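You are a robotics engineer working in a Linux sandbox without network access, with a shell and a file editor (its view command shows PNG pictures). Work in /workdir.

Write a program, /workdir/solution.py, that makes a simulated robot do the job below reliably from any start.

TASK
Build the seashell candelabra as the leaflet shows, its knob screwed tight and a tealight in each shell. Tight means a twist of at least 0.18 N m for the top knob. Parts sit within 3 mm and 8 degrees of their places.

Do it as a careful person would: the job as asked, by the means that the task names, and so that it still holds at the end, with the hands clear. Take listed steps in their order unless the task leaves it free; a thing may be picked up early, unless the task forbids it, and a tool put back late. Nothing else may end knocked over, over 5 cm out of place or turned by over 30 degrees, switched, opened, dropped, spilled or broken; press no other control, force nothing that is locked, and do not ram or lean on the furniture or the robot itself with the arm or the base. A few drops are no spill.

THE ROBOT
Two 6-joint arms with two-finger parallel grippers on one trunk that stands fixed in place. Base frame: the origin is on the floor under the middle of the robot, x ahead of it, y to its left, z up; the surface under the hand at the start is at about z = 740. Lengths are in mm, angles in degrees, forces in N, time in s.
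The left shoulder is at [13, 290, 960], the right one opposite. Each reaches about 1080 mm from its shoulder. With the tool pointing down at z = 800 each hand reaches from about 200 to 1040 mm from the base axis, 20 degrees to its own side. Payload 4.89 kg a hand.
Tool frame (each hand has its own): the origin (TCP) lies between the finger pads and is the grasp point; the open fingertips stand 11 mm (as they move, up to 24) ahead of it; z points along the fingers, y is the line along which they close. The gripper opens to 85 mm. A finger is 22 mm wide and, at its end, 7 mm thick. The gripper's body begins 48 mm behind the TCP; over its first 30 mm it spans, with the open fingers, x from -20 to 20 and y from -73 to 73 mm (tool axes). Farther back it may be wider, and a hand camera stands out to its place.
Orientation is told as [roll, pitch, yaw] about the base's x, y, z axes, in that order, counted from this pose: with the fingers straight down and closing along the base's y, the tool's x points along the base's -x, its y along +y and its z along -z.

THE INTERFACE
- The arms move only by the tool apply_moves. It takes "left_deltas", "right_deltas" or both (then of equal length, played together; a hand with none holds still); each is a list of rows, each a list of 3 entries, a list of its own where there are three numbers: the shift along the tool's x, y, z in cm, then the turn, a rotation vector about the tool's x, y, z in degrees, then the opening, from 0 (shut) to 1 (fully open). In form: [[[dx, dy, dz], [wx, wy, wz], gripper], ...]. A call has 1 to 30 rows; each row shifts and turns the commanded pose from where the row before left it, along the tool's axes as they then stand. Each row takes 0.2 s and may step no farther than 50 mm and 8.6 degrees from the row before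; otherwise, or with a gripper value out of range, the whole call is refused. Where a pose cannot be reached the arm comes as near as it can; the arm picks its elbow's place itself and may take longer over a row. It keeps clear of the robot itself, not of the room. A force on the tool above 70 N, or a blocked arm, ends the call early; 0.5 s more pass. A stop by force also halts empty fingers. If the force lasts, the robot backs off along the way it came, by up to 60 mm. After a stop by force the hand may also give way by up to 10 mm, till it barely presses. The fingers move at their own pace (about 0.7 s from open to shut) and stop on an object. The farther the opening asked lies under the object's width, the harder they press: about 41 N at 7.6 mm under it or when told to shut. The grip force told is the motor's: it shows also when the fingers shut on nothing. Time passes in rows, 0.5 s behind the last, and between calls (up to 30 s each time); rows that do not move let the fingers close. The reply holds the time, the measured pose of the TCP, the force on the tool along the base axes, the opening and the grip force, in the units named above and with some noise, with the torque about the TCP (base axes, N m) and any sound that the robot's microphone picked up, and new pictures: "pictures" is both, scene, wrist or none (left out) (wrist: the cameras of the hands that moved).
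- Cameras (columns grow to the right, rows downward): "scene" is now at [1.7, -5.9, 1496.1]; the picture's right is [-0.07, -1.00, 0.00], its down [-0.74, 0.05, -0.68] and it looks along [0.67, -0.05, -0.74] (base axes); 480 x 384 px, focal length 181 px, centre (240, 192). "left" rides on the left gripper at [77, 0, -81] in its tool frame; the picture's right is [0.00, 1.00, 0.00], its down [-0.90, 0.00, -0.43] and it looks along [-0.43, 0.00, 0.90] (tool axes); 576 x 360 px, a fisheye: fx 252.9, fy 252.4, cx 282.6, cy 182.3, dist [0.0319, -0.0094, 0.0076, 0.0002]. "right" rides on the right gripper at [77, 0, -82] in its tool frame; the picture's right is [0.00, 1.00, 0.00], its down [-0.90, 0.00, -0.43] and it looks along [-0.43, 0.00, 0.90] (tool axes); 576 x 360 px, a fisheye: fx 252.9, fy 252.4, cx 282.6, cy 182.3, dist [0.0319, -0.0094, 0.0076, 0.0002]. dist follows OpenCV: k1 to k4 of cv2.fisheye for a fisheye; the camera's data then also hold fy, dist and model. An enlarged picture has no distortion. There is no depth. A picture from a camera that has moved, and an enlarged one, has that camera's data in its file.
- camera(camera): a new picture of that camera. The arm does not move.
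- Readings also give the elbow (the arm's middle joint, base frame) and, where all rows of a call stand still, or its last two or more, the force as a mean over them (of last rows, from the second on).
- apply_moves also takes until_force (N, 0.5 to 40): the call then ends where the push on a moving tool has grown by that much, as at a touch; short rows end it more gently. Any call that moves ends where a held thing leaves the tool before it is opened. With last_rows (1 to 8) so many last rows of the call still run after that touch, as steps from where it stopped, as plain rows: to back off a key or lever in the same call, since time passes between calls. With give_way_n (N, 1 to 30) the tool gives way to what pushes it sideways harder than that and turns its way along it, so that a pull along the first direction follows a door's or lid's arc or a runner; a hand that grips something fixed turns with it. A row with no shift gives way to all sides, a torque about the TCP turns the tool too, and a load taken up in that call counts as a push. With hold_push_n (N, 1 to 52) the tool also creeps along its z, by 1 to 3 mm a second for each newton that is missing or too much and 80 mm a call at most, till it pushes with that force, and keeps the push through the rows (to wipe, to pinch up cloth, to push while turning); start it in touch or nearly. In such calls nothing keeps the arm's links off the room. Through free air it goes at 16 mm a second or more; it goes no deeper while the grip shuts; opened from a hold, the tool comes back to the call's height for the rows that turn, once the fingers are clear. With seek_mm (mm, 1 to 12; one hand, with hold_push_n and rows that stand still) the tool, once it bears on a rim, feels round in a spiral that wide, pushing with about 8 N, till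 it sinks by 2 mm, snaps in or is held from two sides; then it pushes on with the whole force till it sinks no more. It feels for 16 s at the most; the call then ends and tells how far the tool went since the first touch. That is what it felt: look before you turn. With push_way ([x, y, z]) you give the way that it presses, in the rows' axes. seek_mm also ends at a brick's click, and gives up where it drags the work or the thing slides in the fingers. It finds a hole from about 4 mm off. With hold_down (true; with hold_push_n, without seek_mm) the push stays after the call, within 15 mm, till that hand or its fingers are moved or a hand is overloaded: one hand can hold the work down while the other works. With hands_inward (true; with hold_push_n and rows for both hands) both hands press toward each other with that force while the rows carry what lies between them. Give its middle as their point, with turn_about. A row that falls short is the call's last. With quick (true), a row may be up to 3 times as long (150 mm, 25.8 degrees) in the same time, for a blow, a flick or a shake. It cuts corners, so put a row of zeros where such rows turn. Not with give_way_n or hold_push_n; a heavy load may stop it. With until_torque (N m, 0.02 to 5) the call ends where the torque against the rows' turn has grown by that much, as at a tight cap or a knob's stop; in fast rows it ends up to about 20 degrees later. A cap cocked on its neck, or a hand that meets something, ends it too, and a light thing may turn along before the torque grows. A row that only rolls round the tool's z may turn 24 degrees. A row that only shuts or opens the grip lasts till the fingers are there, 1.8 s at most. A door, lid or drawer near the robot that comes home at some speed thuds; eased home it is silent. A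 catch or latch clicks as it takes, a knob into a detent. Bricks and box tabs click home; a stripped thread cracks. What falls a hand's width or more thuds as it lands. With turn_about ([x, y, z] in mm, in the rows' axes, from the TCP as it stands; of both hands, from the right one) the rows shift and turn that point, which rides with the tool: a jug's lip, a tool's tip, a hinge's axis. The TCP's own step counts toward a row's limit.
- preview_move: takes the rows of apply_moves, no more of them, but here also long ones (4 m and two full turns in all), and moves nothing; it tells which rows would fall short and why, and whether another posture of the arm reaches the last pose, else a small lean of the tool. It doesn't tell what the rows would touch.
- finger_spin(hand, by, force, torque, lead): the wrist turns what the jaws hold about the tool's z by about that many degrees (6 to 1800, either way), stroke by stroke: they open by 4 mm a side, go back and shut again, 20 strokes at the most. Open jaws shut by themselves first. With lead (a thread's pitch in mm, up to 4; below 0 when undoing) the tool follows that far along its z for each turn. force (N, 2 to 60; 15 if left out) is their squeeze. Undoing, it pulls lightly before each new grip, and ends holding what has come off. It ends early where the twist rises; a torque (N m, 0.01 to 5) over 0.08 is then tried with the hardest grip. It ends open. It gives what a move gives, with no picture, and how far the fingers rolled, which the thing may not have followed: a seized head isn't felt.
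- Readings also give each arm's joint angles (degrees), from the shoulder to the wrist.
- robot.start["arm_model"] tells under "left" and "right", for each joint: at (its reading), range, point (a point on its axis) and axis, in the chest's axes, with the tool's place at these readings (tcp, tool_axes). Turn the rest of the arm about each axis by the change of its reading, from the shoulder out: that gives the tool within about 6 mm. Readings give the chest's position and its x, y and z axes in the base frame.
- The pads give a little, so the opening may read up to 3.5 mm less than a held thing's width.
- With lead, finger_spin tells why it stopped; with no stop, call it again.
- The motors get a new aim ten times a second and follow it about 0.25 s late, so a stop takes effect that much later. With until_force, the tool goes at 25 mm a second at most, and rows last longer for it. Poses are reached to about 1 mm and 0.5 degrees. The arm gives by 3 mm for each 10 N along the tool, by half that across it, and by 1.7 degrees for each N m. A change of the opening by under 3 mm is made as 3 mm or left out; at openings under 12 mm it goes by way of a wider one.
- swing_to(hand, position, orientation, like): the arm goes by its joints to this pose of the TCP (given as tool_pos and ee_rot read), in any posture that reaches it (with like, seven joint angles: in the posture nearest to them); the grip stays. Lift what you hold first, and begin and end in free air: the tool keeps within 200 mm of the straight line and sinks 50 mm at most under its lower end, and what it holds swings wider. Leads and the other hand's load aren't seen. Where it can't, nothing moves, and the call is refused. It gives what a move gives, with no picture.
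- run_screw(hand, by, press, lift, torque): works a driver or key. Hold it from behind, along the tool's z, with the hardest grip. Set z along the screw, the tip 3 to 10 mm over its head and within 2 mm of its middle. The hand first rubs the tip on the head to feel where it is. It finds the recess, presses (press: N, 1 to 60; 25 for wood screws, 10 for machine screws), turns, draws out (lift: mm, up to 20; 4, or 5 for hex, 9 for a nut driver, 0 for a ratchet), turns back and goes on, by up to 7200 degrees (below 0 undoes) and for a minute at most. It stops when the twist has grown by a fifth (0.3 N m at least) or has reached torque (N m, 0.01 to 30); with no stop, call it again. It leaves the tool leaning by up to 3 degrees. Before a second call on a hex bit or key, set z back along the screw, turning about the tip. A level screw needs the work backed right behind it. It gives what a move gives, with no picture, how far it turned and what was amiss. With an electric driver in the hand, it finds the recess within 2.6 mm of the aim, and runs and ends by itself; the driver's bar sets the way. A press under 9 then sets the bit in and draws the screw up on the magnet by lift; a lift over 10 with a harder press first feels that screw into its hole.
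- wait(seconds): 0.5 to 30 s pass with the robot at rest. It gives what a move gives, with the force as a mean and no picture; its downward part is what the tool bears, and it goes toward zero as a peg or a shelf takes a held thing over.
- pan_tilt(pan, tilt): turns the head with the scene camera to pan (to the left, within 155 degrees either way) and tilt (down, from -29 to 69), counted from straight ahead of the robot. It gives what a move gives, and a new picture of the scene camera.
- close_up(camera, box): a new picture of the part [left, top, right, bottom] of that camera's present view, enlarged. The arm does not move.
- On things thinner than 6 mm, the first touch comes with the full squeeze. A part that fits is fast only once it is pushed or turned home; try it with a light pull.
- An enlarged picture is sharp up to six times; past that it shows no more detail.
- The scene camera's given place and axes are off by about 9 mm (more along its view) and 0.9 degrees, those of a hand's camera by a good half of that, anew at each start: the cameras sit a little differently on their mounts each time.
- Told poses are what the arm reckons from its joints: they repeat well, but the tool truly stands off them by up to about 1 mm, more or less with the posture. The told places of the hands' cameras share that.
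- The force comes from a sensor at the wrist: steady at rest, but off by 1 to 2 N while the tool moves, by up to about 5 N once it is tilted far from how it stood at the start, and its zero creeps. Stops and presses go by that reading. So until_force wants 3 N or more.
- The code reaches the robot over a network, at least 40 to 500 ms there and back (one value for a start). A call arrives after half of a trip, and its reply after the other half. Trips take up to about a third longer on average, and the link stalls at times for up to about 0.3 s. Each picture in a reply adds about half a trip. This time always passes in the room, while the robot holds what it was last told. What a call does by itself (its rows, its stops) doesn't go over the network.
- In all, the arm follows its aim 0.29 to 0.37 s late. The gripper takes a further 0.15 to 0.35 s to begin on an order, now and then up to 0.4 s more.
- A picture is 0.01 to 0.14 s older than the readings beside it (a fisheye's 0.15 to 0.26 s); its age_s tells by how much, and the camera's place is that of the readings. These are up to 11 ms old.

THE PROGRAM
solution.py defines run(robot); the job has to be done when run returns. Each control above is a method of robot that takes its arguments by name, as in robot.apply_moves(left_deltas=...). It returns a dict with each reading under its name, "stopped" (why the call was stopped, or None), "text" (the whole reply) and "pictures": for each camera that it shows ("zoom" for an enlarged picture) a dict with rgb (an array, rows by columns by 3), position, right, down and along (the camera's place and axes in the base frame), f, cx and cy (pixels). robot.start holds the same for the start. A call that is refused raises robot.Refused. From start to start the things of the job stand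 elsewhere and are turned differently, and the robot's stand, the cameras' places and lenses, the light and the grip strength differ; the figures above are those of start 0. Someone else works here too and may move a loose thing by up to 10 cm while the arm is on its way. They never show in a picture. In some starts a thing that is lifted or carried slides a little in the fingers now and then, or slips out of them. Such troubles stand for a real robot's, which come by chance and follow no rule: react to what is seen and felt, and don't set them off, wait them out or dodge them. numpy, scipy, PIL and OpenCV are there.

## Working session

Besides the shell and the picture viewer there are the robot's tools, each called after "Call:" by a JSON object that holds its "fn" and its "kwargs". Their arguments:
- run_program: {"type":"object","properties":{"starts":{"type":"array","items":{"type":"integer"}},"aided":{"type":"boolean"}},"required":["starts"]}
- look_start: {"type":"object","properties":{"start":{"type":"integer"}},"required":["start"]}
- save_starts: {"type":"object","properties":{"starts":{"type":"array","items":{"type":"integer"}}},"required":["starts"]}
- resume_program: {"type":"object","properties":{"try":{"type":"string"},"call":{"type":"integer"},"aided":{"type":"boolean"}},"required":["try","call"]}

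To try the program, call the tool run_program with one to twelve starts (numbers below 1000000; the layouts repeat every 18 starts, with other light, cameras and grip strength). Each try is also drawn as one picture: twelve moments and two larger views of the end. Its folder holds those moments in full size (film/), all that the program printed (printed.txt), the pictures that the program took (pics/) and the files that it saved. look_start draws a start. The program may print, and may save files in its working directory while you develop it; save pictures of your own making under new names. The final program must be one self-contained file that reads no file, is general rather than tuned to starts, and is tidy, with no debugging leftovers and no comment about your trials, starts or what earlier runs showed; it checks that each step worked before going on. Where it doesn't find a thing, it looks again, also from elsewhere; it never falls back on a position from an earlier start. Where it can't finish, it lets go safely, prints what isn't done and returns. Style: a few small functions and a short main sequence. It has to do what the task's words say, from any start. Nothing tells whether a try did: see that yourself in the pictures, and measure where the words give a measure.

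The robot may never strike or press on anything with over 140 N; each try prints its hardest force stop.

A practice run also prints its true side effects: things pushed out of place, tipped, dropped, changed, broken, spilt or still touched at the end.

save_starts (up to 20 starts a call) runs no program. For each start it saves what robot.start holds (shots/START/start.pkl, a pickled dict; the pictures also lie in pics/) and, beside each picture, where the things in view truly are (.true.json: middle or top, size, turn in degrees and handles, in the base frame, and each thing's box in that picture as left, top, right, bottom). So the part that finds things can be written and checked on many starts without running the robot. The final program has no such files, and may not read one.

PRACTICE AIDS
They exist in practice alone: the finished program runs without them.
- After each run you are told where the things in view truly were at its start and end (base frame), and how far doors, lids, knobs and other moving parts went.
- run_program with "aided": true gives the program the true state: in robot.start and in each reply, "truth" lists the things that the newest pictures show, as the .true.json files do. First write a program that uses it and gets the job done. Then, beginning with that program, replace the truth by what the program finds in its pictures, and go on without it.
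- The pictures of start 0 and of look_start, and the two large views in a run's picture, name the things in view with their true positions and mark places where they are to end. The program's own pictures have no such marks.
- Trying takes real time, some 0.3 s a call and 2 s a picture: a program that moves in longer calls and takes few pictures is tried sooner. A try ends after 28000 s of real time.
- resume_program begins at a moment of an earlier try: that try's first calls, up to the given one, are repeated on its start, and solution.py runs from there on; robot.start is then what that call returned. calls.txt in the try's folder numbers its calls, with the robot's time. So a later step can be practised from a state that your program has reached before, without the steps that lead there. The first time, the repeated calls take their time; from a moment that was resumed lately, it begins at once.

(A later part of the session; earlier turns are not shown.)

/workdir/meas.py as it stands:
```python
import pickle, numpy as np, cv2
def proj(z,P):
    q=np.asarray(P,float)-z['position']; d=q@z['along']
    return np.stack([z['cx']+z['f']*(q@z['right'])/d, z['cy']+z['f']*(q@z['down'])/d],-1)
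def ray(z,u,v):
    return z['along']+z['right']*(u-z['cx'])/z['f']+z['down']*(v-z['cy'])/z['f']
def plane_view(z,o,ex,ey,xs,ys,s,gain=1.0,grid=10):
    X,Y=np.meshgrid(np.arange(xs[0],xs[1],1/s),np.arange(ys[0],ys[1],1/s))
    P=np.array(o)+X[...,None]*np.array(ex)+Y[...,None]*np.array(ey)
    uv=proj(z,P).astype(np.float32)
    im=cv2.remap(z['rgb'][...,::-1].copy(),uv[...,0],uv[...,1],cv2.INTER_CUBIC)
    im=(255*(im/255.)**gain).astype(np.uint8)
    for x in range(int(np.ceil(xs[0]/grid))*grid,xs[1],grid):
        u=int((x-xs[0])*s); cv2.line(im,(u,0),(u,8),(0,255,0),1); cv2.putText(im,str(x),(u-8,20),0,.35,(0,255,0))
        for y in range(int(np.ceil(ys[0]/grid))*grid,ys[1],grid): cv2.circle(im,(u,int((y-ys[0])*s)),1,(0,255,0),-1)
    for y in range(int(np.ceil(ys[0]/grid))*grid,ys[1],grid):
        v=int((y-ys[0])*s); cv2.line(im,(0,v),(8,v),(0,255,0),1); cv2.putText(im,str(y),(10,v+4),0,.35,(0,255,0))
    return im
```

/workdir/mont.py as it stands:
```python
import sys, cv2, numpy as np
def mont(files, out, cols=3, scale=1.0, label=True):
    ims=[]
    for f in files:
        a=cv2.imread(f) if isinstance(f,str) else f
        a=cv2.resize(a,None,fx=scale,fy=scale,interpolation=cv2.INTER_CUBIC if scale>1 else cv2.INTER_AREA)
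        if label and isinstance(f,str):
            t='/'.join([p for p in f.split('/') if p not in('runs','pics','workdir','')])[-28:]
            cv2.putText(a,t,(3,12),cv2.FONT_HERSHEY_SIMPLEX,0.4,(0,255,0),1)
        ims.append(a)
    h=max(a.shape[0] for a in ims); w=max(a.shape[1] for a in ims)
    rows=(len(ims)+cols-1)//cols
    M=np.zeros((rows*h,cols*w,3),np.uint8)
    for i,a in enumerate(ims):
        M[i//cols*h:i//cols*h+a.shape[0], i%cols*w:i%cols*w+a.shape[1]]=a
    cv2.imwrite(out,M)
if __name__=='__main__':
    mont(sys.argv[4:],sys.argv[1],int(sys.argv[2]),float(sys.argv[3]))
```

View /workdir/tmp/a.png

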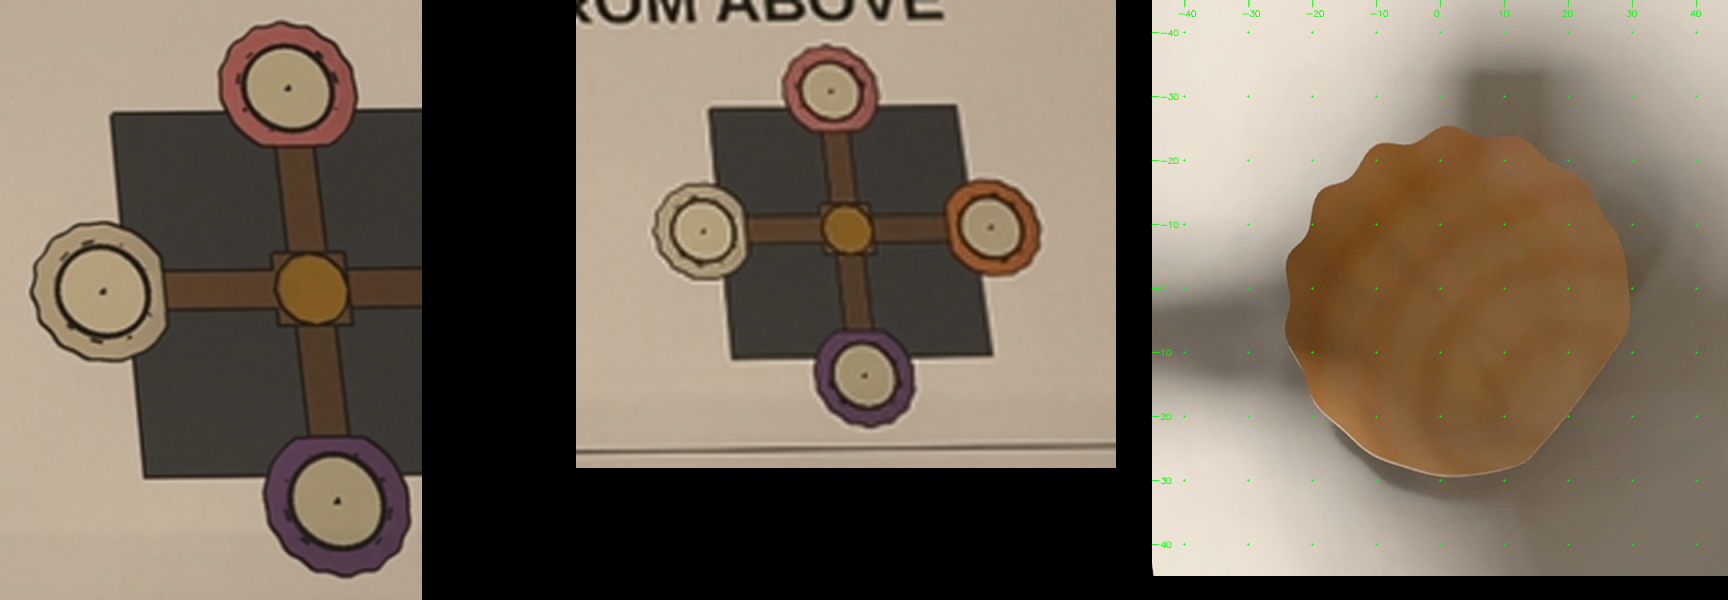

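```bash
cd /workdir && mkdir -p src && cat > src/a_geom.py <<'EOF'
import cv2
import numpy as np
from scipy import ndimage
from scipy.optimize import least_squares
from scipy.spatial import ConvexHull
from scipy.spatial.transform import Rotation

# ---------------------------------------------------------------- frames (4 x 4, mm and degrees)

UP = np.array([0.0, 0.0, 1.0])


def frame(pos=(0, 0, 0), yaw=0.0, pitch=0.0, roll=0.0):
    cy, cp, cr = np.cos(np.radians([yaw, pitch, roll]))
    sy, sp, sr = np.sin(np.radians([yaw, pitch, roll]))
    return np.array([[cy * cp, cy * sp * sr - sy * cr, cy * sp * cr + sy * sr, pos[0]],
                     [sy * cp, sy * sp * sr + cy * cr, sy * sp * cr - cy * sr, pos[1]],
                     [-sp, cp * sr, cp * cr, pos[2]],
                     [0, 0, 0, 1.0]])


def nudge(v):
    """The frame of a shift v[:3] and a rotation vector v[3:]."""
    T = frame(v[:3])
    T[:3, :3] = cv2.Rodrigues(np.radians(np.asarray(v[3:], float)))[0]
    return T


def inv(T):
    return np.linalg.inv(T)


def carry(T, pts):
    return np.asarray(pts, float) @ T[:3, :3].T + T[:3, 3]


def shifted(T, by):
    return frame(by) @ T


def yaw_of(T):
    return np.degrees(np.arctan2(T[1, 0], T[0, 0]))


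def lean_of(T):
    return np.degrees(np.arccos(np.clip(T[2, 2], -1, 1)))


def wrap(angle, period=360.0):
    return (angle + period / 2) % period - period / 2


def heading(yaw):
    return np.array([np.cos(np.radians(yaw)), np.sin(np.radians(yaw)), 0.0])


def tool_frame(pos, yaw=0.0, tilt=0.0):
    """Fingers down, then tilted so that they point along `yaw`, the camera trailing below."""
    return frame(pos, yaw, 180 - tilt)


def norm(v):
    return np.linalg.norm(v, axis=-1)


# ---------------------------------------------------------------- shapes

def ring(radius, z, x=0.0, n=36):
    a = np.arange(n) * 2 * np.pi / n
    return np.c_[x + radius * np.cos(a), radius * np.sin(a), np.full(n, z)]


def square(half, z):
    return np.array([[half, half, z], [-half, half, z], [-half, -half, z], [half, -half, z]])


class Solid:
    """The convex hull of some points, with its faces and edges."""

    def __init__(self, *pts, drawn=True):
        pts = np.vstack(pts).astype(float)
        hull = ConvexHull(pts)
        self.corners = pts[hull.vertices]
        self.planes = np.unique(hull.equations.round(5), axis=0)
        edges = [(*np.delete(s, k), i, j) for i, s in enumerate(hull.simplices)
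                 for k, j in enumerate(hull.neighbors[i]) if j > i]
        a, b, i, j = np.array(edges).T
        bend = np.sum(hull.equations[i, :3] * hull.equations[j, :3], axis=1)
        keep = (bend < 0.9999) & drawn
        self.ends = np.stack([pts[a], pts[b]], axis=1)[keep]
        self.sides = np.stack([hull.equations[i], hull.equations[j]], axis=1)[keep]
        self.sharp = bend[keep] < 0.8

    def edges(self, eye):
        facing = self.sides @ np.append(eye, 1) > 0
        return self.ends[(facing[:, 0] != facing[:, 1]) | (facing[:, 0] & self.sharp)]

    def hides(self, eye, pts, slack=0.1):
        """Which sight lines from the eye to the points pass through the solid."""
        start = self.planes @ np.append(eye, 1) + slack
        rate = (pts - eye) @ self.planes[:, :3].T + 1e-12
        t = -start / rate
        enter = np.where(rate < 0, t, 0).max(axis=1)
        leave = np.where(rate > 0, t, 1).min(axis=1)
        return np.maximum(enter, 0) < np.minimum(leave, 1)


def block(x, y, z, **kw):
    return Solid([[a, b, c] for a in x for b in y for c in z], **kw)


def turned(*profile, x=0.0, **kw):
    return Solid(*[ring(r, z, x) for r, z in profile], **kw)


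def loop(pts):
    return np.stack([pts, np.roll(pts, -1, axis=0)], axis=1)


def spread(ends, spacing):
    """Evenly spaced points on line pieces, and the pieces' directions there."""
    along = ends[:, 1] - ends[:, 0]
    length = norm(along)
    total = np.cumsum(length)
    at = np.arange(spacing / 2, total[-1], spacing)
    k = np.searchsorted(total, at)
    return ends[k, 1] - along[k] * ((total[k] - at) / length[k])[:, None], along[k] / length[k, None]


class Shape:
    """Convex solids, and rims (closed lines that face up)."""

    def __init__(self, solids, rims=(), floor=1.0):
        self.solids, self.rims, self.floor = solids, [loop(r) for r in rims], floor

    def outline(self, eye, spacing):
        """Points and directions of the edges that an eye sees, without those on the floor."""
        ends = [s.edges(eye) for s in self.solids]
        ends += [r for r in self.rims if eye[2] > r[..., 2].max()]
        pts, along = spread(np.vstack(ends), spacing)
        seen = pts[:, 2] > self.floor
        for s in self.solids:
            seen &= ~s.hides(eye, pts)
        return pts[seen], along[seen]
EOF
cat > src/c_view.py <<'EOF'


# ---------------------------------------------------------------- pictures and edge fitting

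class View:
    """An undistorted picture. `cover` lists (frame, solid) of what may hide things in it."""

    def __init__(self, pic, mount=np.eye(4), cover=()):
        self.rgb, self.f, self.centre = pic["rgb"], pic["f"], np.array([pic["cx"], pic["cy"]]) - 0.5
        self.told = frame(pic["position"])
        axes = np.column_stack([pic["right"], pic["down"], pic["along"]])
        self.told[:3, :3] = Rotation.from_matrix(axes).as_matrix()
        self.pose, self.cover = self.told @ mount, list(cover)
        self.log = cv2.GaussianBlur(np.log(self.rgb.astype(np.float32) + 12), (0, 0), 0.9)
        self.slope = [cv2.Sobel(self.log, -1, *d, scale=1 / 8) for d in ((1, 0), (0, 1))]

    def project(self, pts, pose=None):
        q = carry(inv(self.pose if pose is None else pose), pts)
        return self.centre + self.f * q[..., :2] / np.maximum(q[..., 2:], 1e-3)

    def inside(self, px, margin=2):
        size = np.array(self.rgb.shape[1::-1])
        return np.all((px >= margin) & (px < size - 1 - margin), axis=-1)

    def px_per_mm(self, point):
        return self.f / norm(point - self.pose[:3, 3])

    def sample(self, image, px):
        px = px.astype(np.float32)
        return cv2.remap(image, px[..., 0], px[..., 1], cv2.INTER_LINEAR)

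    def strength(self, px, normal):
        """How sharply the colour changes at the pixels (rows by columns) along the rows' normals."""
        gx, gy = (self.sample(g, px) for g in self.slope)
        return norm(gx * normal[:, :1, None] + gy * normal[:, 1:, None])

    def edges(self, shape, T, spacing):
        """The shape's visible edge points: in its own frame, as pixels, and their normals."""
        eye = self.pose[:3, 3]
        pts, along = shape.outline(carry(inv(T), eye), spacing)
        px = self.project(carry(T, pts))
        seen = self.inside(px)
        for F, solid in self.cover:
            seen &= ~solid.hides(carry(inv(F), eye), carry(inv(F) @ T, pts))
        tangent = self.project(carry(T, pts + 0.1 * along)) - px
        normal = tangent[:, ::-1] * [1, -1] / (norm(tangent)[:, None] + 1e-9)
        return pts[seen], px[seen], normal[seen]

    def snap(self, px, normal, reach):
        """For each pixel, the offset along its normal to the best edge within reach, and if there is one."""
        if len(px) == 0:
            return np.zeros(0), np.zeros(0, bool)
        t = np.arange(-np.ceil(reach) - 1, np.ceil(reach) + 1.1, 0.5)
        g = self.strength(px[:, None] + t[:, None] * normal[:, None], normal)
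        g = ndimage.gaussian_filter1d(g, 1.0, axis=1)
        a, b, c = g[:, :-2], g[:, 1:-1], g[:, 2:]
        worth = np.where((b >= a) & (b > c) & (b > EDGE_MIN), np.sqrt(b), 0)
        worth = worth * np.exp(-(t[1:-1] / reach) ** 2)
        rows, k = np.arange(len(px)), worth.argmax(axis=1)
        a, b, c = a[rows, k], b[rows, k], c[rows, k]
        return t[k + 1] + 0.25 * (a - c) / np.minimum(a - 2 * b + c, -1e-9), worth[rows, k] > 0


EDGE_MIN = 0.02


def fit_edges(items, x0, prior, reaches, spacing=1.5):
    """Fits parameters so that shapes lie on the pictures' edges.

    items(x) lists (view, camera pose, shape, frame); prior is how far each parameter may stray;
    reaches are the search widths in mm. Returns the parameters and the share of edges that match.
    """
    x = np.array(x0, float)
    for reach in reaches:
        marks = []
        for view, pose, shape, T in items(x):
            view.pose = pose
            pts, px, normal = view.edges(shape, T, spacing)
            width = max(reach * view.px_per_mm(T[:3, 3]), 1.5)
            offset, found = view.snap(px, normal, width)
            marks.append((pts[found], (px + offset[:, None] * normal)[found], normal[found], width, len(pts)))

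        def misses(x):
            return [np.sum((view.project(carry(T, pts), pose) - px) * normal, axis=1)
                    for (view, pose, _, T), (pts, px, normal, _, _) in zip(items(x), marks)]

        def cost(x):
            return np.concatenate([m / (0.4 * k[3]) for m, k in zip(misses(x), marks)] + [(x - x0) / prior])

        x = least_squares(cost, x, loss="cauchy", diff_step=None, max_nfev=8).x
    good = sum(np.sum(np.abs(m) < max(1.0, 0.6 * k[3])) for m, k in zip(misses(x), marks))
    return x, good / max(sum(k[4] for k in marks), 20)
EOF
cat > t_cal.py <<'EOF'
import pickle,sys,time
exec(open('/workdir/src/a_geom.py').read()); exec(open('/workdir/src/c_view.py').read())
from mont import mont
np.set_printoptions(precision=2,suppress=True,linewidth=200)
L=pickle.load(open('runs/006_start0/log.pkl','rb'))
def draw(view,shape,T,sp=1.5,g=0.6,im=None):
    if im is None: im=(255*(view.rgb[...,::-1]/255.)**g).astype(np.uint8).copy()
    pts,px,n=view.edges(shape,T,sp)
    for p in px: cv2.circle(im,(int(p[0]*8),int(p[1]*8)),6,(0,255,0),-1,cv2.LINE_AA,3)
    return im
def base(h=16,w=5,z1=153,z2=159,half=75):
    return Shape([block((-half,half),(-half,half),(0,h)),Solid(square(w,h),square(w,z1),square(2.5,z2)),turned((3,z2),(3,172),(2,173))])
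if __name__=='__main__':
    V=[View(L[f'cal{k}'][0]) for k in range(8)]
    plate=Shape([block((-75,75),(-75,75),(-16,0)),block((-5,5),(-5,5),(0,130),drawn=True)],floor=-1)
    def items(x):
        return [(v,v.told@nudge(x[:6]),plate,frame([656+x[6],6+x[7],756+x[8]],x[9])) for v in V]
    t=time.time()
    x,q=fit_edges(items,np.zeros(10),np.array([5,5,5,1,1,1,5,5,5,2.]),[10,6,3,1.5,.8,.5,.4],3)
    print(x,q,time.time()-t)
    pickle.dump(x,open('tmp/cal0.pkl','wb'))
    T=frame([656+x[6],6+x[7],740],x[9])
    V2=[View(L[f'tip{k}'][0],nudge(x[:6])) for k in range(8)]
    mont([draw(v,base(16+x[8]),T,4) for v in V[:4]]+[draw(v,base(16+x[8]),T) for v in V2],'tmp/a.png',4,0.7)
EOF
python3 t_cal.py
```

```text
[13.23 16.7   2.72  2.46 -3.75 -1.54  0.22  1.57  7.44  0.68] 0.36046511627906974 0.5602519512176514
```

View /workdir/tmp/a.png

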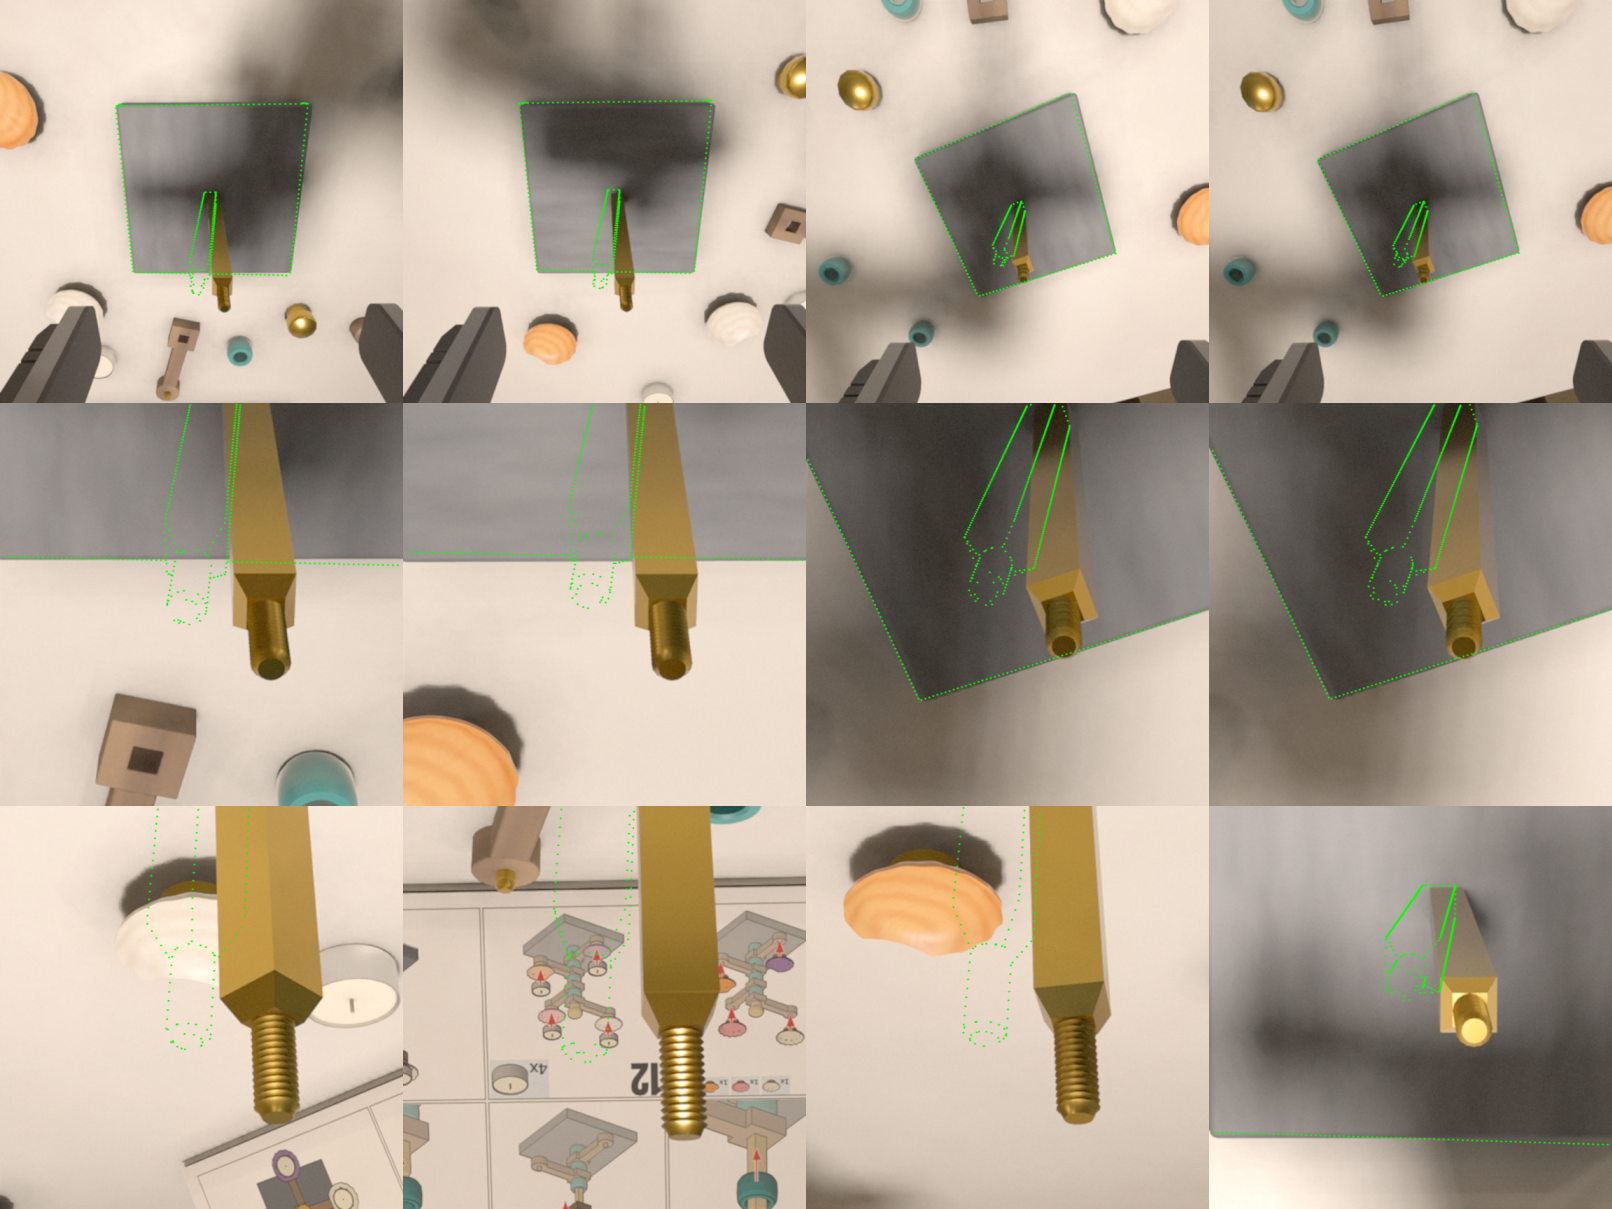

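```bash
cd /workdir && python3 - <<'EOF'
s=open('src/c_view.py').read()
i=s.index('def fit_edges')
s=s[:i]+'''def fit_edges(items, x0, prior, reaches, spacing=1.5):
    """Fits parameters so that shapes lie on the pictures' edges.

    items(x) lists (view, camera pose, shape, frame); prior is how far each parameter may stray;
    reaches are the search widths in mm. Returns the parameters and the share of edges that match.
    """
    x, prior = np.array(x0, float), np.asarray(prior, float)
    for reach in reaches:
        marks, widths, total = [], [], 0
        for view, pose, shape, T in items(x):
            view.pose = pose
            pts, px, normal = view.edges(shape, T, spacing)
            width = max(reach * view.px_per_mm(T[:3, 3]), 1.5)
            offset, found = view.snap(px, normal, width)
            marks.append((pts[found], (px + offset[:, None] * normal)[found], normal[found]))
            widths.append(np.full(found.sum(), width))
            total += len(pts)
        widths = np.concatenate(widths)

        def misses(x):
            return np.concatenate([np.sum((view.project(carry(T, pts), pose) - px) * normal, axis=1)
                                   for (view, pose, _, T), (pts, px, normal) in zip(items(x), marks)]) / widths

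        miss = misses(x)
        J = np.column_stack([(misses(x + d) - miss) / 0.01 for d in 0.01 * np.eye(len(x))])
        step = np.zeros(len(x))
        for scale in (1.0, 0.6, 0.4, 0.3, 0.3):
            w = 1 / (scale ** 2 + (miss + J @ step) ** 2)
            step = -np.linalg.solve(J.T * w @ J + np.diag(prior ** -2), J.T * w @ miss + (x - x0) / prior ** 2)
        x = x + step
    return x, np.sum(np.abs(miss + J @ step) < 0.6) / max(total, 20)
'''
open('src/c_view.py','w').write(s)
s=open('src/a_geom.py').read().replace('from scipy.optimize import least_squares\n','')
open('src/a_geom.py','w').write(s)
EOF
cat > t_cal.py <<'EOF'
import pickle,sys,time
exec(open('/workdir/src/a_geom.py').read()); exec(open('/workdir/src/c_view.py').read())
from mont import mont
np.set_printoptions(precision=2,suppress=True,linewidth=200)
L=pickle.load(open('runs/006_start0/log.pkl','rb'))
def draw(view,shape,T,sp=1.5,g=0.6,im=None):
    if im is None: im=(255*(view.rgb[...,::-1]/255.)**g).astype(np.uint8).copy()
    pts,px,n=view.edges(shape,T,sp)
    for p in px: cv2.circle(im,(int(p[0]*8),int(p[1]*8)),6,(0,255,0),-1,cv2.LINE_AA,3)
    return im
def base(h=16,w=5,z1=153,z2=159,half=75):
    return Shape([block((-half,half),(-half,half),(0,h)),Solid(square(w,h),square(w,z1),square(2.5,z2)),turned((3,z2),(3,172),(2,173))])
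if __name__=='__main__':
    V=[View(L[f'cal{k}'][0]) for k in range(8)]
    plate=Shape([block((-75,75),(-75,75),(-16,0))],floor=-1)
    def items(x):
        return [(v,v.told@nudge(x[:6]),plate,frame([656+x[6],6+x[7],756+x[8]],x[9])) for v in V]
    t=time.time()
    x,q=fit_edges(items,np.zeros(10),np.array([5,5,5,1,1,1,5,5,5,2.]),[10,6,3,1.5,.8,.5,.4],3)
    print(x,q,time.time()-t)
    pickle.dump(x,open('tmp/cal0.pkl','wb'))
    T=frame([656+x[6],6+x[7],740],x[9])
    V2=[View(L[f'tip{k}'][0],nudge(x[:6])) for k in range(8)]
    mont([draw(v,base(16+x[8]),T,4) for v in V[4:]]+[draw(v,base(16+x[8]),T) for v in V2[4:]],'tmp/a.png',4,0.7)
EOF
python3 t_cal.py
```

```text
[-3.68  5.29  5.78  0.65 -1.18  0.16 -0.49  0.78  4.78 -0.21] 0.7385003150598614 0.22553586959838867
```

View /workdir/tmp/a.png

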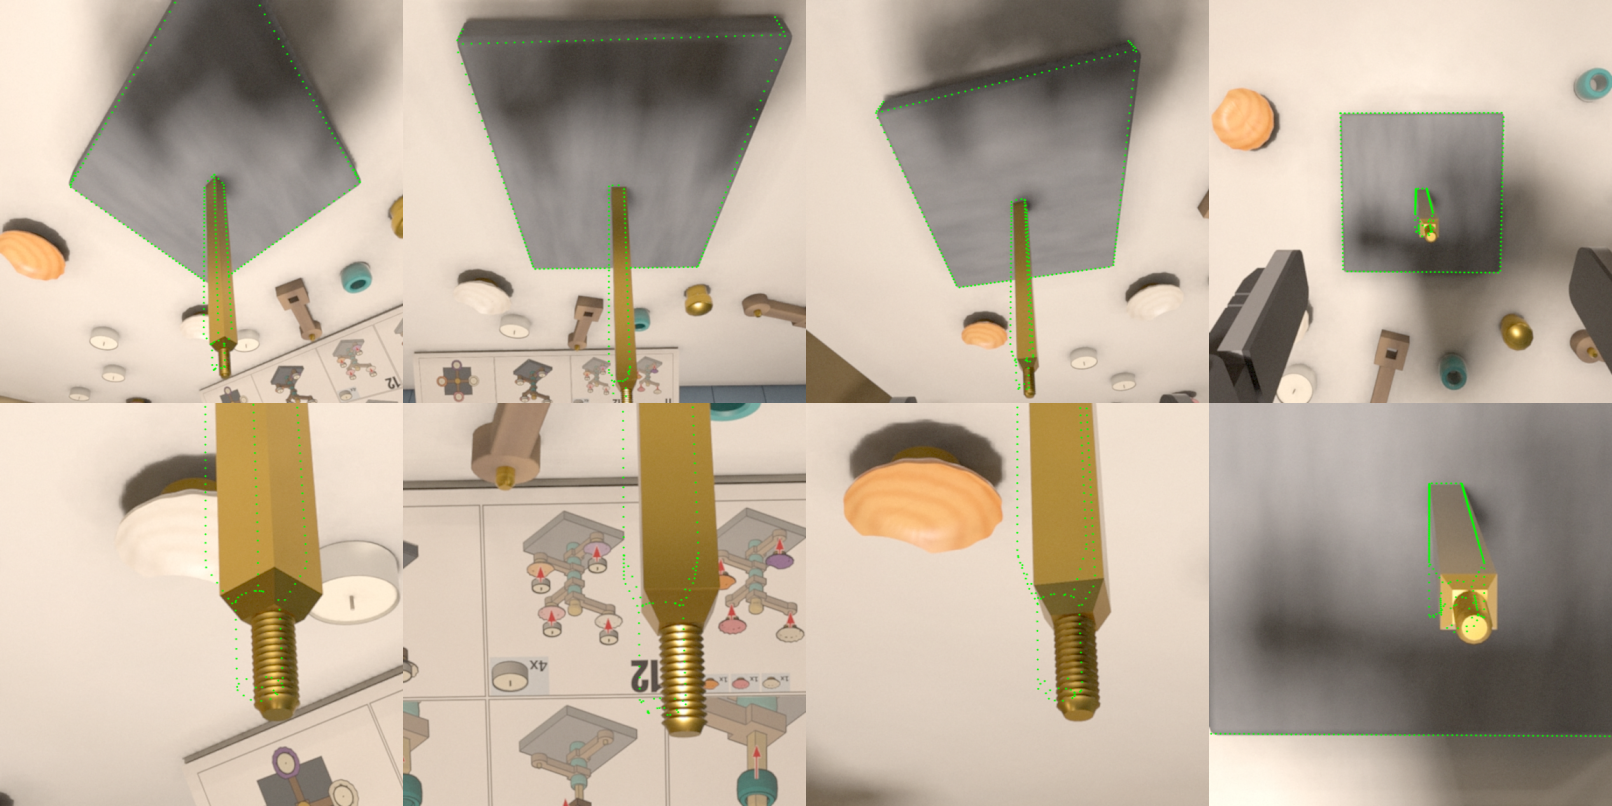

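```bash
cd /workdir && cat > t_cal2.py <<'EOF'
exec(open('t_cal.py').read().split("if __name__")[0])
from functools import lru_cache
V=[View(L[f'cal{k}'][0]) for k in range(8)]
V2=[View(L[f'tip{k}'][0]) for k in range(8)]
plate=Shape([block((-75,75),(-75,75),(0,18))],floor=-1)
def items(x): return [(v,v.told@nudge(x[:6]),plate,frame([656+x[6],6+x[7],740+x[8]],x[9])) for v in V]
pr=np.array([5,5,5,.5,.5,.5,5,5,5,2.])
x,q=fit_edges(items,np.zeros(10),pr,[10,6,3,1.5,.8,.5,.4],3); print(x,q)
post=Shape([Solid(square(5,18),square(5,152),square(2.7,158)),turned((3,158),(3,172),(2,173))],floor=19)
def items2(x): 
    T=frame([656+x[6],6+x[7],740+x[8]],x[9])
    return items(x)+[(v,v.told@nudge(x[:6]),post,T) for v in V+V2]
x,q=fit_edges(items2,x,pr,[3,2,1.5,.8,.5,.4],2); print(x,q)
T=frame([656+x[6],6+x[7],740+x[8]],x[9])
pickle.dump(x,open('tmp/cal0.pkl','wb'))
from meas import *
def pv(v,*a,**k):
    z=dict(rgb=v.rgb,f=v.f,cx=v.centre[0],cy=v.centre[1],position=v.pose[:3,3],right=v.pose[:3,0],down=v.pose[:3,1],along=v.pose[:3,2])
    return plane_view(z,*a,**k)
ims=[draw(v,post,T,.7) for v in V2[4:]]+[draw(V2[0],post,T,.7),draw(V[5],plate,T,3)]
ims.append(pv(V2[5],T[:3,3],[0,-1,0],[0,0,-1],(-12,12),(-176,-146),19,0.7,2))
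ims.append(pv(V[5],T[:3,3]+[-75,0,0],[0,-1,0],[0,0,-1],(40,85),(-30,10),12,0.5,4))
mont(ims,'tmp/a.png',4,0.75)
EOF
python3 t_cal2.py
```

```text
[-4.59 19.42  1.07  2.65 -1.12  0.98 -0.46  0.21  9.   -0.86] 0.45803108808290155
[-7.92 16.92  2.6   2.35 -0.47  0.23 -0.84  0.29  7.23 -0.11] 0.4173633440514469
```

View /workdir/tmp/a.png

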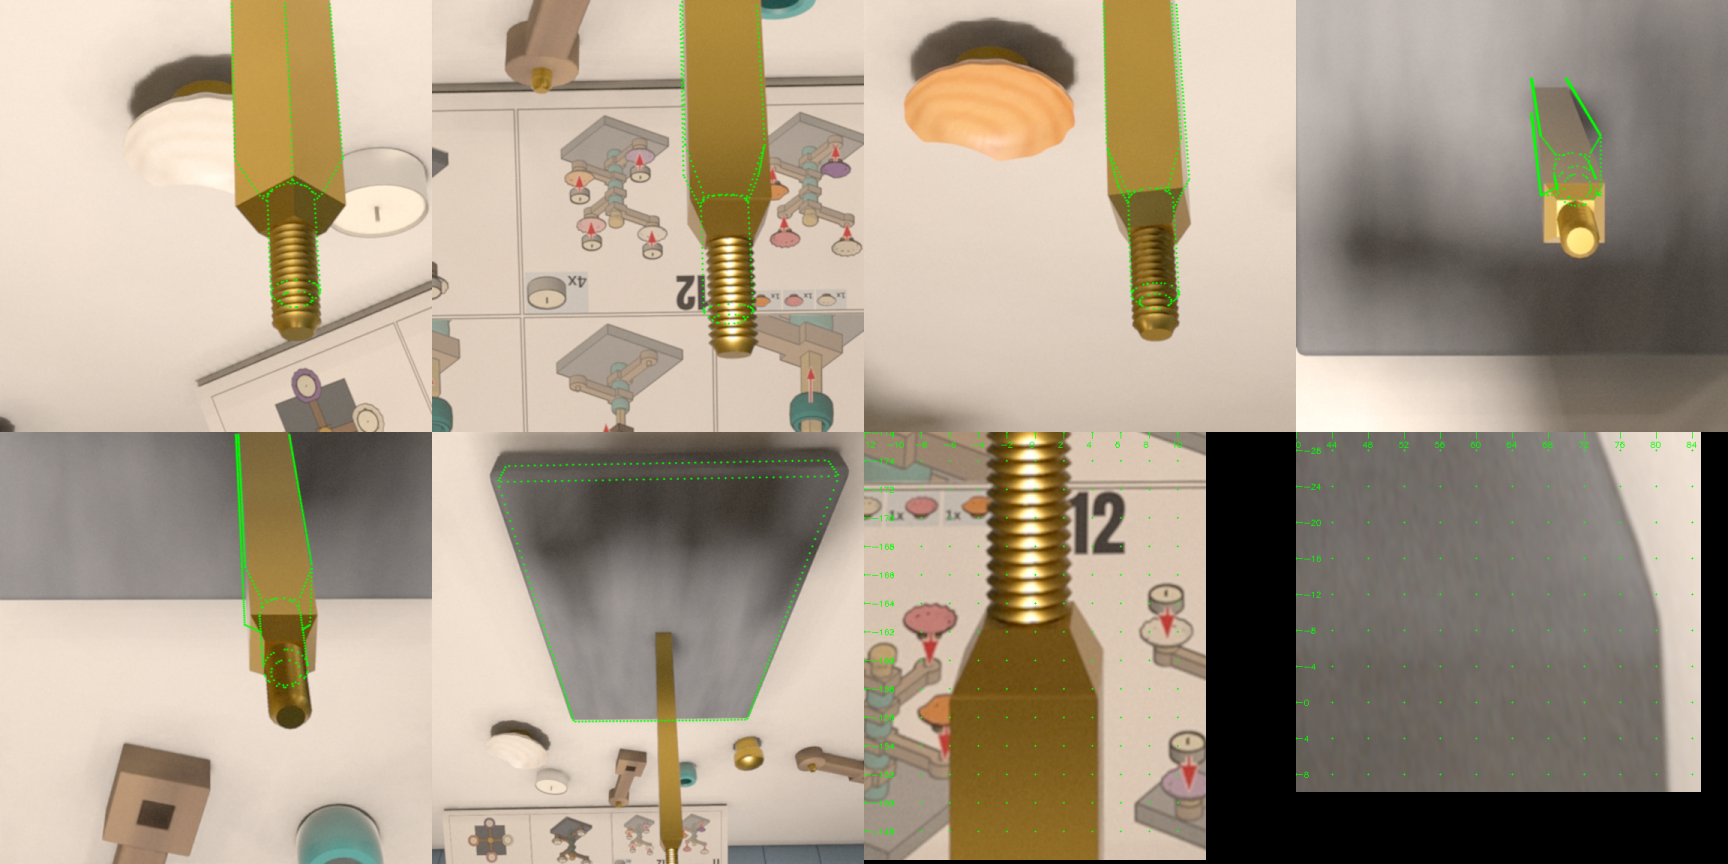

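```bash
cd /workdir && cat > t_cal3.py <<'EOF'
exec(open('t_cal.py').read().split("if __name__")[0])
from scipy.optimize import least_squares
V=[View(L[f'cal{k}'][0]) for k in range(8)]
V2=[View(L[f'tip{k}'][0]) for k in range(8)]
tips=np.array([(270,264),(269,266),(257,242),(255,243),(277,307),(282,327),(272,309),(265,225)])/.7
cor={0:[(133,272),(290,272),(117,103),(311,103)],1:[(135,272),(291,272),(117,102),(312,102)],7:[(132,113),(294,114),(135,270),(291,272)],5:[(131,268),(296,266)]}
def res(x):
    T=frame([656+x[6],6+x[7],740],x[9]); out=[]
    for v,t in zip(V2,tips): out+=list(v.project(carry(T,[0,0,173+x[8]]),v.told@nudge(x[:6]))-t)
    for k,cs in cor.items():
        p=V[k].project(carry(T,square(75,18+x[10])),V[k].told@nudge(x[:6]))
        for c in np.array(cs)/.7: out+=list(p[norm(p-c).argmin()]-c)
    return np.array(out)
r=least_squares(res,np.zeros(11)); print(r.x); print(r.fun)
for k in range(8): print(L[f'cal{k}'][1][0], V[k].f, V[k].centre, V2[k].f,V2[k].centre, (inv(np.r_[np.c_[L[f'cal{k}'][1][1],L[f'cal{k}'][1][0]],[[0,0,0,1]]])@V[k].told)[:3,[2,3]].T.ravel())
pickle.dump(r.x,open('tmp/cal0.pkl','wb'))
EOF
python3 t_cal3.py
```

```text
[-8.33  1.03  7.77  0.06 -0.51  0.36 -1.21  0.3  -0.83 -0.41 -0.14]
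[-0.7   1.78 -0.89 -2.48  1.14  0.95 -1.5  -0.18  1.27  0.67 -0.7  -2.28  0.9   2.17  0.14 -0.81  0.61 -0.26  0.69 -0.27 -1.08  0.53  2.57 -0.16 -1.15  0.53 -0.06  0.34 -0.28  3.02  0.99  2.27 -0.65
 -0.04  1.26 -1.88 -0.55  1.39 -0.28 -0.79 -0.96 -2.51 -0.57 -1.83]
[635.4   5.3 959.2] 480.9 [285.5 339.1] 1468.7 [280.8  68.6] [ -0.43   0.     0.9   78.2   -0.04 -81.3 ]
[656.2  26.3 960. ] 480.5 [288.4 340.3] 1470.6 [289.9  74.1] [ -0.43   0.     0.9   76.8   -1.39 -81.3 ]
[654.8  -0.6 990.1] 464.5 [300.5 394.5] 1489.5 [337.3 332.8] [ -0.43  -0.     0.9   76.16   0.33 -81.3 ]
[654.8  -2.5 990.1] 464.7 [300.3 394.5] 1489.5 [344.7 330.6] [ -0.43  -0.     0.9   75.91   0.76 -81.38]
[642.1  20.3 949.9] 417.7 [293.5 504.5] 1493.3 [296.6 323.3] [ -0.43   0.     0.9   77.56  -0.94 -81.69]
[626.3   6.1 929.9] 417.7 [288.4 503.8] 1480.0 [288.1 133.4] [ -0.43   0.     0.9   77.88  -0.4  -81.81]
[662.   36.1 940. ] 431.2 [292.1 478.6] 1481.9 [296.5 144.3] [ -0.43   0.     0.9   76.77  -1.2  -81.33]
[655.6   5.6 980. ] 486.3 [284.9 257.7] 1470.6 [281.9  78.9] [ -0.43   0.     0.9   78.1   -0.34 -80.97]
```

```bash
cd /workdir && cat > t4.py <<'EOF'
exec(open('t_cal.py').read().split("if __name__")[0])
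np.set_printoptions(precision=2,suppress=True,linewidth=200)
N=frame([77,0,-81.3])@frame(pitch=-25.56)@frame(yaw=90)
print(N)
for LL in (L,pickle.load(open('runs/005_start0/log.pkl','rb'))):
  for k,(z,(p,R)) in LL.items():
    if k.startswith('tip') or k in ('fing2','fing3','fing4','arm_hub','arm_peg'): continue
    T=frame(p);T[:3,:3]=R
    v=View(z); D=v.told@inv(N)
    print(k.ljust(11),p,(D[:3,3]-p),Rotation.from_matrix(R.T@D[:3,:3]).as_rotvec(degrees=True))
EOF
python3 t4.py
```

```text
[[  0.    -0.9   -0.43  77.  ]
 [  1.     0.     0.     0.  ]
 [  0.    -0.43   0.9  -81.3 ]
 [  0.     0.     0.     1.  ]]
above       [ 850.6 -150.1  871. ] [ 0.16 -0.31 -0.38] [-0.09 -0.1   0.01]
final       [ 850.6 -150.1  871. ] [ 0.26 -0.31 -0.36] [-0.08 -0.11  0.01]
mid         [ 850.6 -150.1  871. ] [ 0.26 -0.31 -0.47] [-0.09 -0.1   0.01]
cal0        [635.4   5.3 959.2] [-1.18  0.17  0.02] [-0.06 -0.02 -0.08]
cal1        [656.2  26.3 960. ] [-1.22 -0.03 -0.16] [-0.05  0.12 -0.08]
cal2        [654.8  -0.6 990.1] [-0.72  0.04 -0.14] [0.08 0.11 0.  ]
cal3        [654.8  -2.5 990.1] [-1.03 -0.34 -0.16] [ 0.07  0.17 -0.01]
cal4        [642.1  20.3 949.9] [-1.1  -0.11 -0.08] [-0.05  0.04 -0.01]
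cal5        [626.3   6.1 929.9] [-1.   -0.29 -0.15] [-0.06 -0.01 -0.02]
cal6        [662.   36.1 940. ] [-1.15  0.1  -0.13] [-0.06  0.14  0.02]
cal7        [655.6   5.6 980. ] [-1.2  -0.14  0.05] [-0.04  0.03 -0.11]
arm0        [729.7 321.1 810.1] [-0.69  0.15 -0.08] [-0.02  0.06 -0.08]
arm1        [730.5 320.9 810. ] [-0.81 -0.1  -0.06] [-0.11  0.05 -0.06]
arm2        [730.4 321.3 790. ] [-1.17 -0.08  0.09] [-0.06  0.    0.  ]
arm3        [728.9 318.  828. ] [-1.03 -0.24 -0.35] [-0.07  0.08 -0.  ]
bead0       [660.3 214.7 809.8] [-1.01 -0.03  0.28] [-0.02  0.04 -0.03]
bead1       [659.9 214.9 809.8] [-0.89 -0.2  -0.16] [-0.11  0.07 -0.09]
bead2       [660.1 215.7 789.8] [-1.09  0.    0.08] [-0.06  0.01 -0.05]
bead3       [660.2 214.8 790.2] [-0.92 -0.05 -0.1 ] [-0.17  0.15 -0.01]
knob0       [793.1  98.9 814.9] [-1.16 -0.26  0.05] [-0.07  0.01 -0.1 ]
knob1       [793.   97.9 814.9] [-1.08 -0.04 -0.01] [-0.07  0.11 -0.07]
knob2       [792.9  98.3 795.4] [-1.12 -0.02 -0.01] [-0.01  0.01 -0.01]
knob3       [793.3  97.7 795.2] [-0.99  0.03 -0.41] [-0.11  0.06 -0.01]
fing0       [648.9 201.3 988.9] [-0.98 -0.25  0.  ] [-0.1   0.   -0.01]
fing1       [648.9 201.3 988.9] [-0.98 -0.25  0.  ] [-0.1   0.   -0.01]
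fing5       [648.9 201.3 988.9] [-0.98 -0.25  0.  ] [-0.1   0.   -0.01]
post_top    [639.9   6.1 959.7] [-1.05  0.15  0.05] [ 0.03 -0.04 -0.06]
base_top    [639.9   6.1 959.7] [-1.03  0.23  0.06] [ 0.04 -0.05 -0.07]
post_side   [630.2   6.6 935.9] [-0.95 -0.21  0.1 ] [-0.1  -0.05  0.02]
post_foot   [630.2   6.6 935.9] [-0.95 -0.2   0.07] [-0.12 -0.03  0.02]
arm_top     [827.6 214.5 820. ] [-1.14 -0.03  0.16] [-0.06 -0.07 -0.02]
arm_side    [799.5 222.  791. ] [-0.99  0.18 -0.3 ] [-0.01  0.01 -0.01]
bead_top    [660.2 214.1 819.8] [-0.55 -0.05 -0.16] [-0.09  0.09 -0.06]
bead_side   [649.5 215.4 784.5] [-1.1  -0.05 -0.04] [-0.12 -0.02 -0.  ]
knob_side   [771.1 124.8 795. ] [-0.96  0.37  0.37] [ 0.05 -0.08  0.04]
shell_top   [ 585.5 -156.8  830. ] [ 0.08 -0.19 -0.22] [-0.14 -0.11 -0.04]
shell_side  [ 566.2 -156.7  785.4] [ 0.15 -0.32 -0.27] [-0.07 -0.04 -0.03]
tea_side    [ 685.9 -255.1  785.3] [-0.27 -0.34 -0.04] [-0.04 -0.05  0.02]
tea_top     [ 705.4 -253.5  820.2] [ 0.17  0.01 -0.03] [-0.05 -0.02 -0.09]
hand_side   [ 450.3 -119.2 1059.9] [-0.15 -0.73  0.49] [-0.1   0.03 -0.11]
hand_front  [ 450.2 -119.2 1060. ] [-0.08 -0.71  0.33] [-0.02  0.07 -0.08]
hand_front2 [ 450.2 -119.2 1060. ] [-0.08 -0.71  0.33] [-0.02  0.07 -0.08]
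```

```bash
cd /workdir && cat > t_lib.py <<'EOF'
import pickle,sys,time
exec(open('/workdir/src/a_geom.py').read()); exec(open('/workdir/src/c_view.py').read())
from mont import mont
from meas import plane_view
np.set_printoptions(precision=2,suppress=True,linewidth=200)
N=frame([77,0,-81.3])@frame(pitch=-25.5)@frame(yaw=90)
def mk(entry,mount=np.eye(4)):
    z,(p,R)=entry
    v=View(z)
    tool=v.told@inv(N); tool[:3,3]=p
    v.tool=tool; v.told=tool@N; v.pose=v.told@mount
    return v
def draw(view,shape,T,sp=1.5,g=0.6,im=None):
    if im is None: im=(255*(view.rgb[...,::-1]/255.)**g).astype(np.uint8).copy()
    pts,px,n=view.edges(shape,T,sp)
    for p in px: cv2.circle(im,(int(p[0]*8),int(p[1]*8)),6,(0,255,0),-1,cv2.LINE_AA,3)
    return im
def pv(v,*a,**k):
    z=dict(rgb=v.rgb,f=v.f,cx=v.centre[0],cy=v.centre[1],position=v.pose[:3,3],right=v.pose[:3,0],down=v.pose[:3,1],along=v.pose[:3,2])
    return plane_view(z,*a,**k)
EOF
cat > t_cal2.py <<'EOF'
exec(open('t_lib.py').read())
L=pickle.load(open('runs/006_start0/log.pkl','rb'))
V=[mk(L[f'cal{k}']) for k in range(8)]
V2=[mk(L[f'tip{k}']) for k in range(8)]
x=np.array([-8.33,1.03,7.77,0.06,-0.51,0.36,0,0.3,-0.5,-0.2])
pr=np.array([5,5,5,.5,.5,.5,5,5,5,2.])
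for h,top in [(16,172.5),(18,172.5),(17,172.5),(19,172.5)]:
    plate=Shape([block((-75,75),(-75,75),(0,h))],floor=-1)
    post=Shape([Solid(square(5,18),square(5,top-19),square(3,top-14)),turned((2.9,top-14),(2.9,top-1.2),(1.9,top))],floor=19)
    def items2(x): 
        T=frame([656+x[6],6+x[7],740+x[8]],x[9])
        return [(v,v.told@nudge(x[:6]),plate,T) for v in V]+[(v,v.told@nudge(x[:6]),post,shifted(T,[0,0,x[10]])) for v in V+V2]
    y,q=fit_edges(items2,np.r_[x,0],np.r_[pr,2],[2,1.5,.8,.5,.4,.3],2); print(h,y,q)
    if h==18: best=y
x=best
h=18;plate=Shape([block((-75,75),(-75,75),(0,h))],floor=-1)
items2(x)
for v in V+V2: v.pose=v.told@nudge(x[:6])
T=frame([656+x[6],6+x[7],740+x[8]],x[9])
pickle.dump(x,open('tmp/cal0.pkl','wb'))
ims=[draw(v,post,shifted(T,[0,0,x[10]]),.7) for v in V2[4:]]+[draw(V2[0],post,shifted(T,[0,0,x[10]]),.7),draw(V[5],plate,T,3)]
ims.append(pv(V2[5],T[:3,3],[0,-1,0],[0,0,-1],(-12,12),(-176,-146),19,0.7,2))
ims.append(pv(V[5],T[:3,3]+[-75,0,0],[0,-1,0],[0,0,-1],(40,85),(-30,10),12,0.5,4))
mont(ims,'tmp/a.png',4,0.75)
EOF
python3 t_cal2.py
```

```text
16 [-8.71  1.02  7.36  0.   -0.36  0.49  0.04  0.45  3.57 -0.34 -3.14] 0.689171974522293
18 [-8.71  1.03  7.54  0.02 -0.36  0.48  0.04  0.45  1.38 -0.34 -1.09] 0.6849554707379135
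17 [-8.71  1.01  7.37  0.01 -0.36  0.49  0.05  0.45  2.54 -0.34 -2.12] 0.6845370664969774
19 [-8.71  1.04  7.43  0.02 -0.36  0.48  0.05  0.45  0.43 -0.34 -0.06] 0.687847498014297
```

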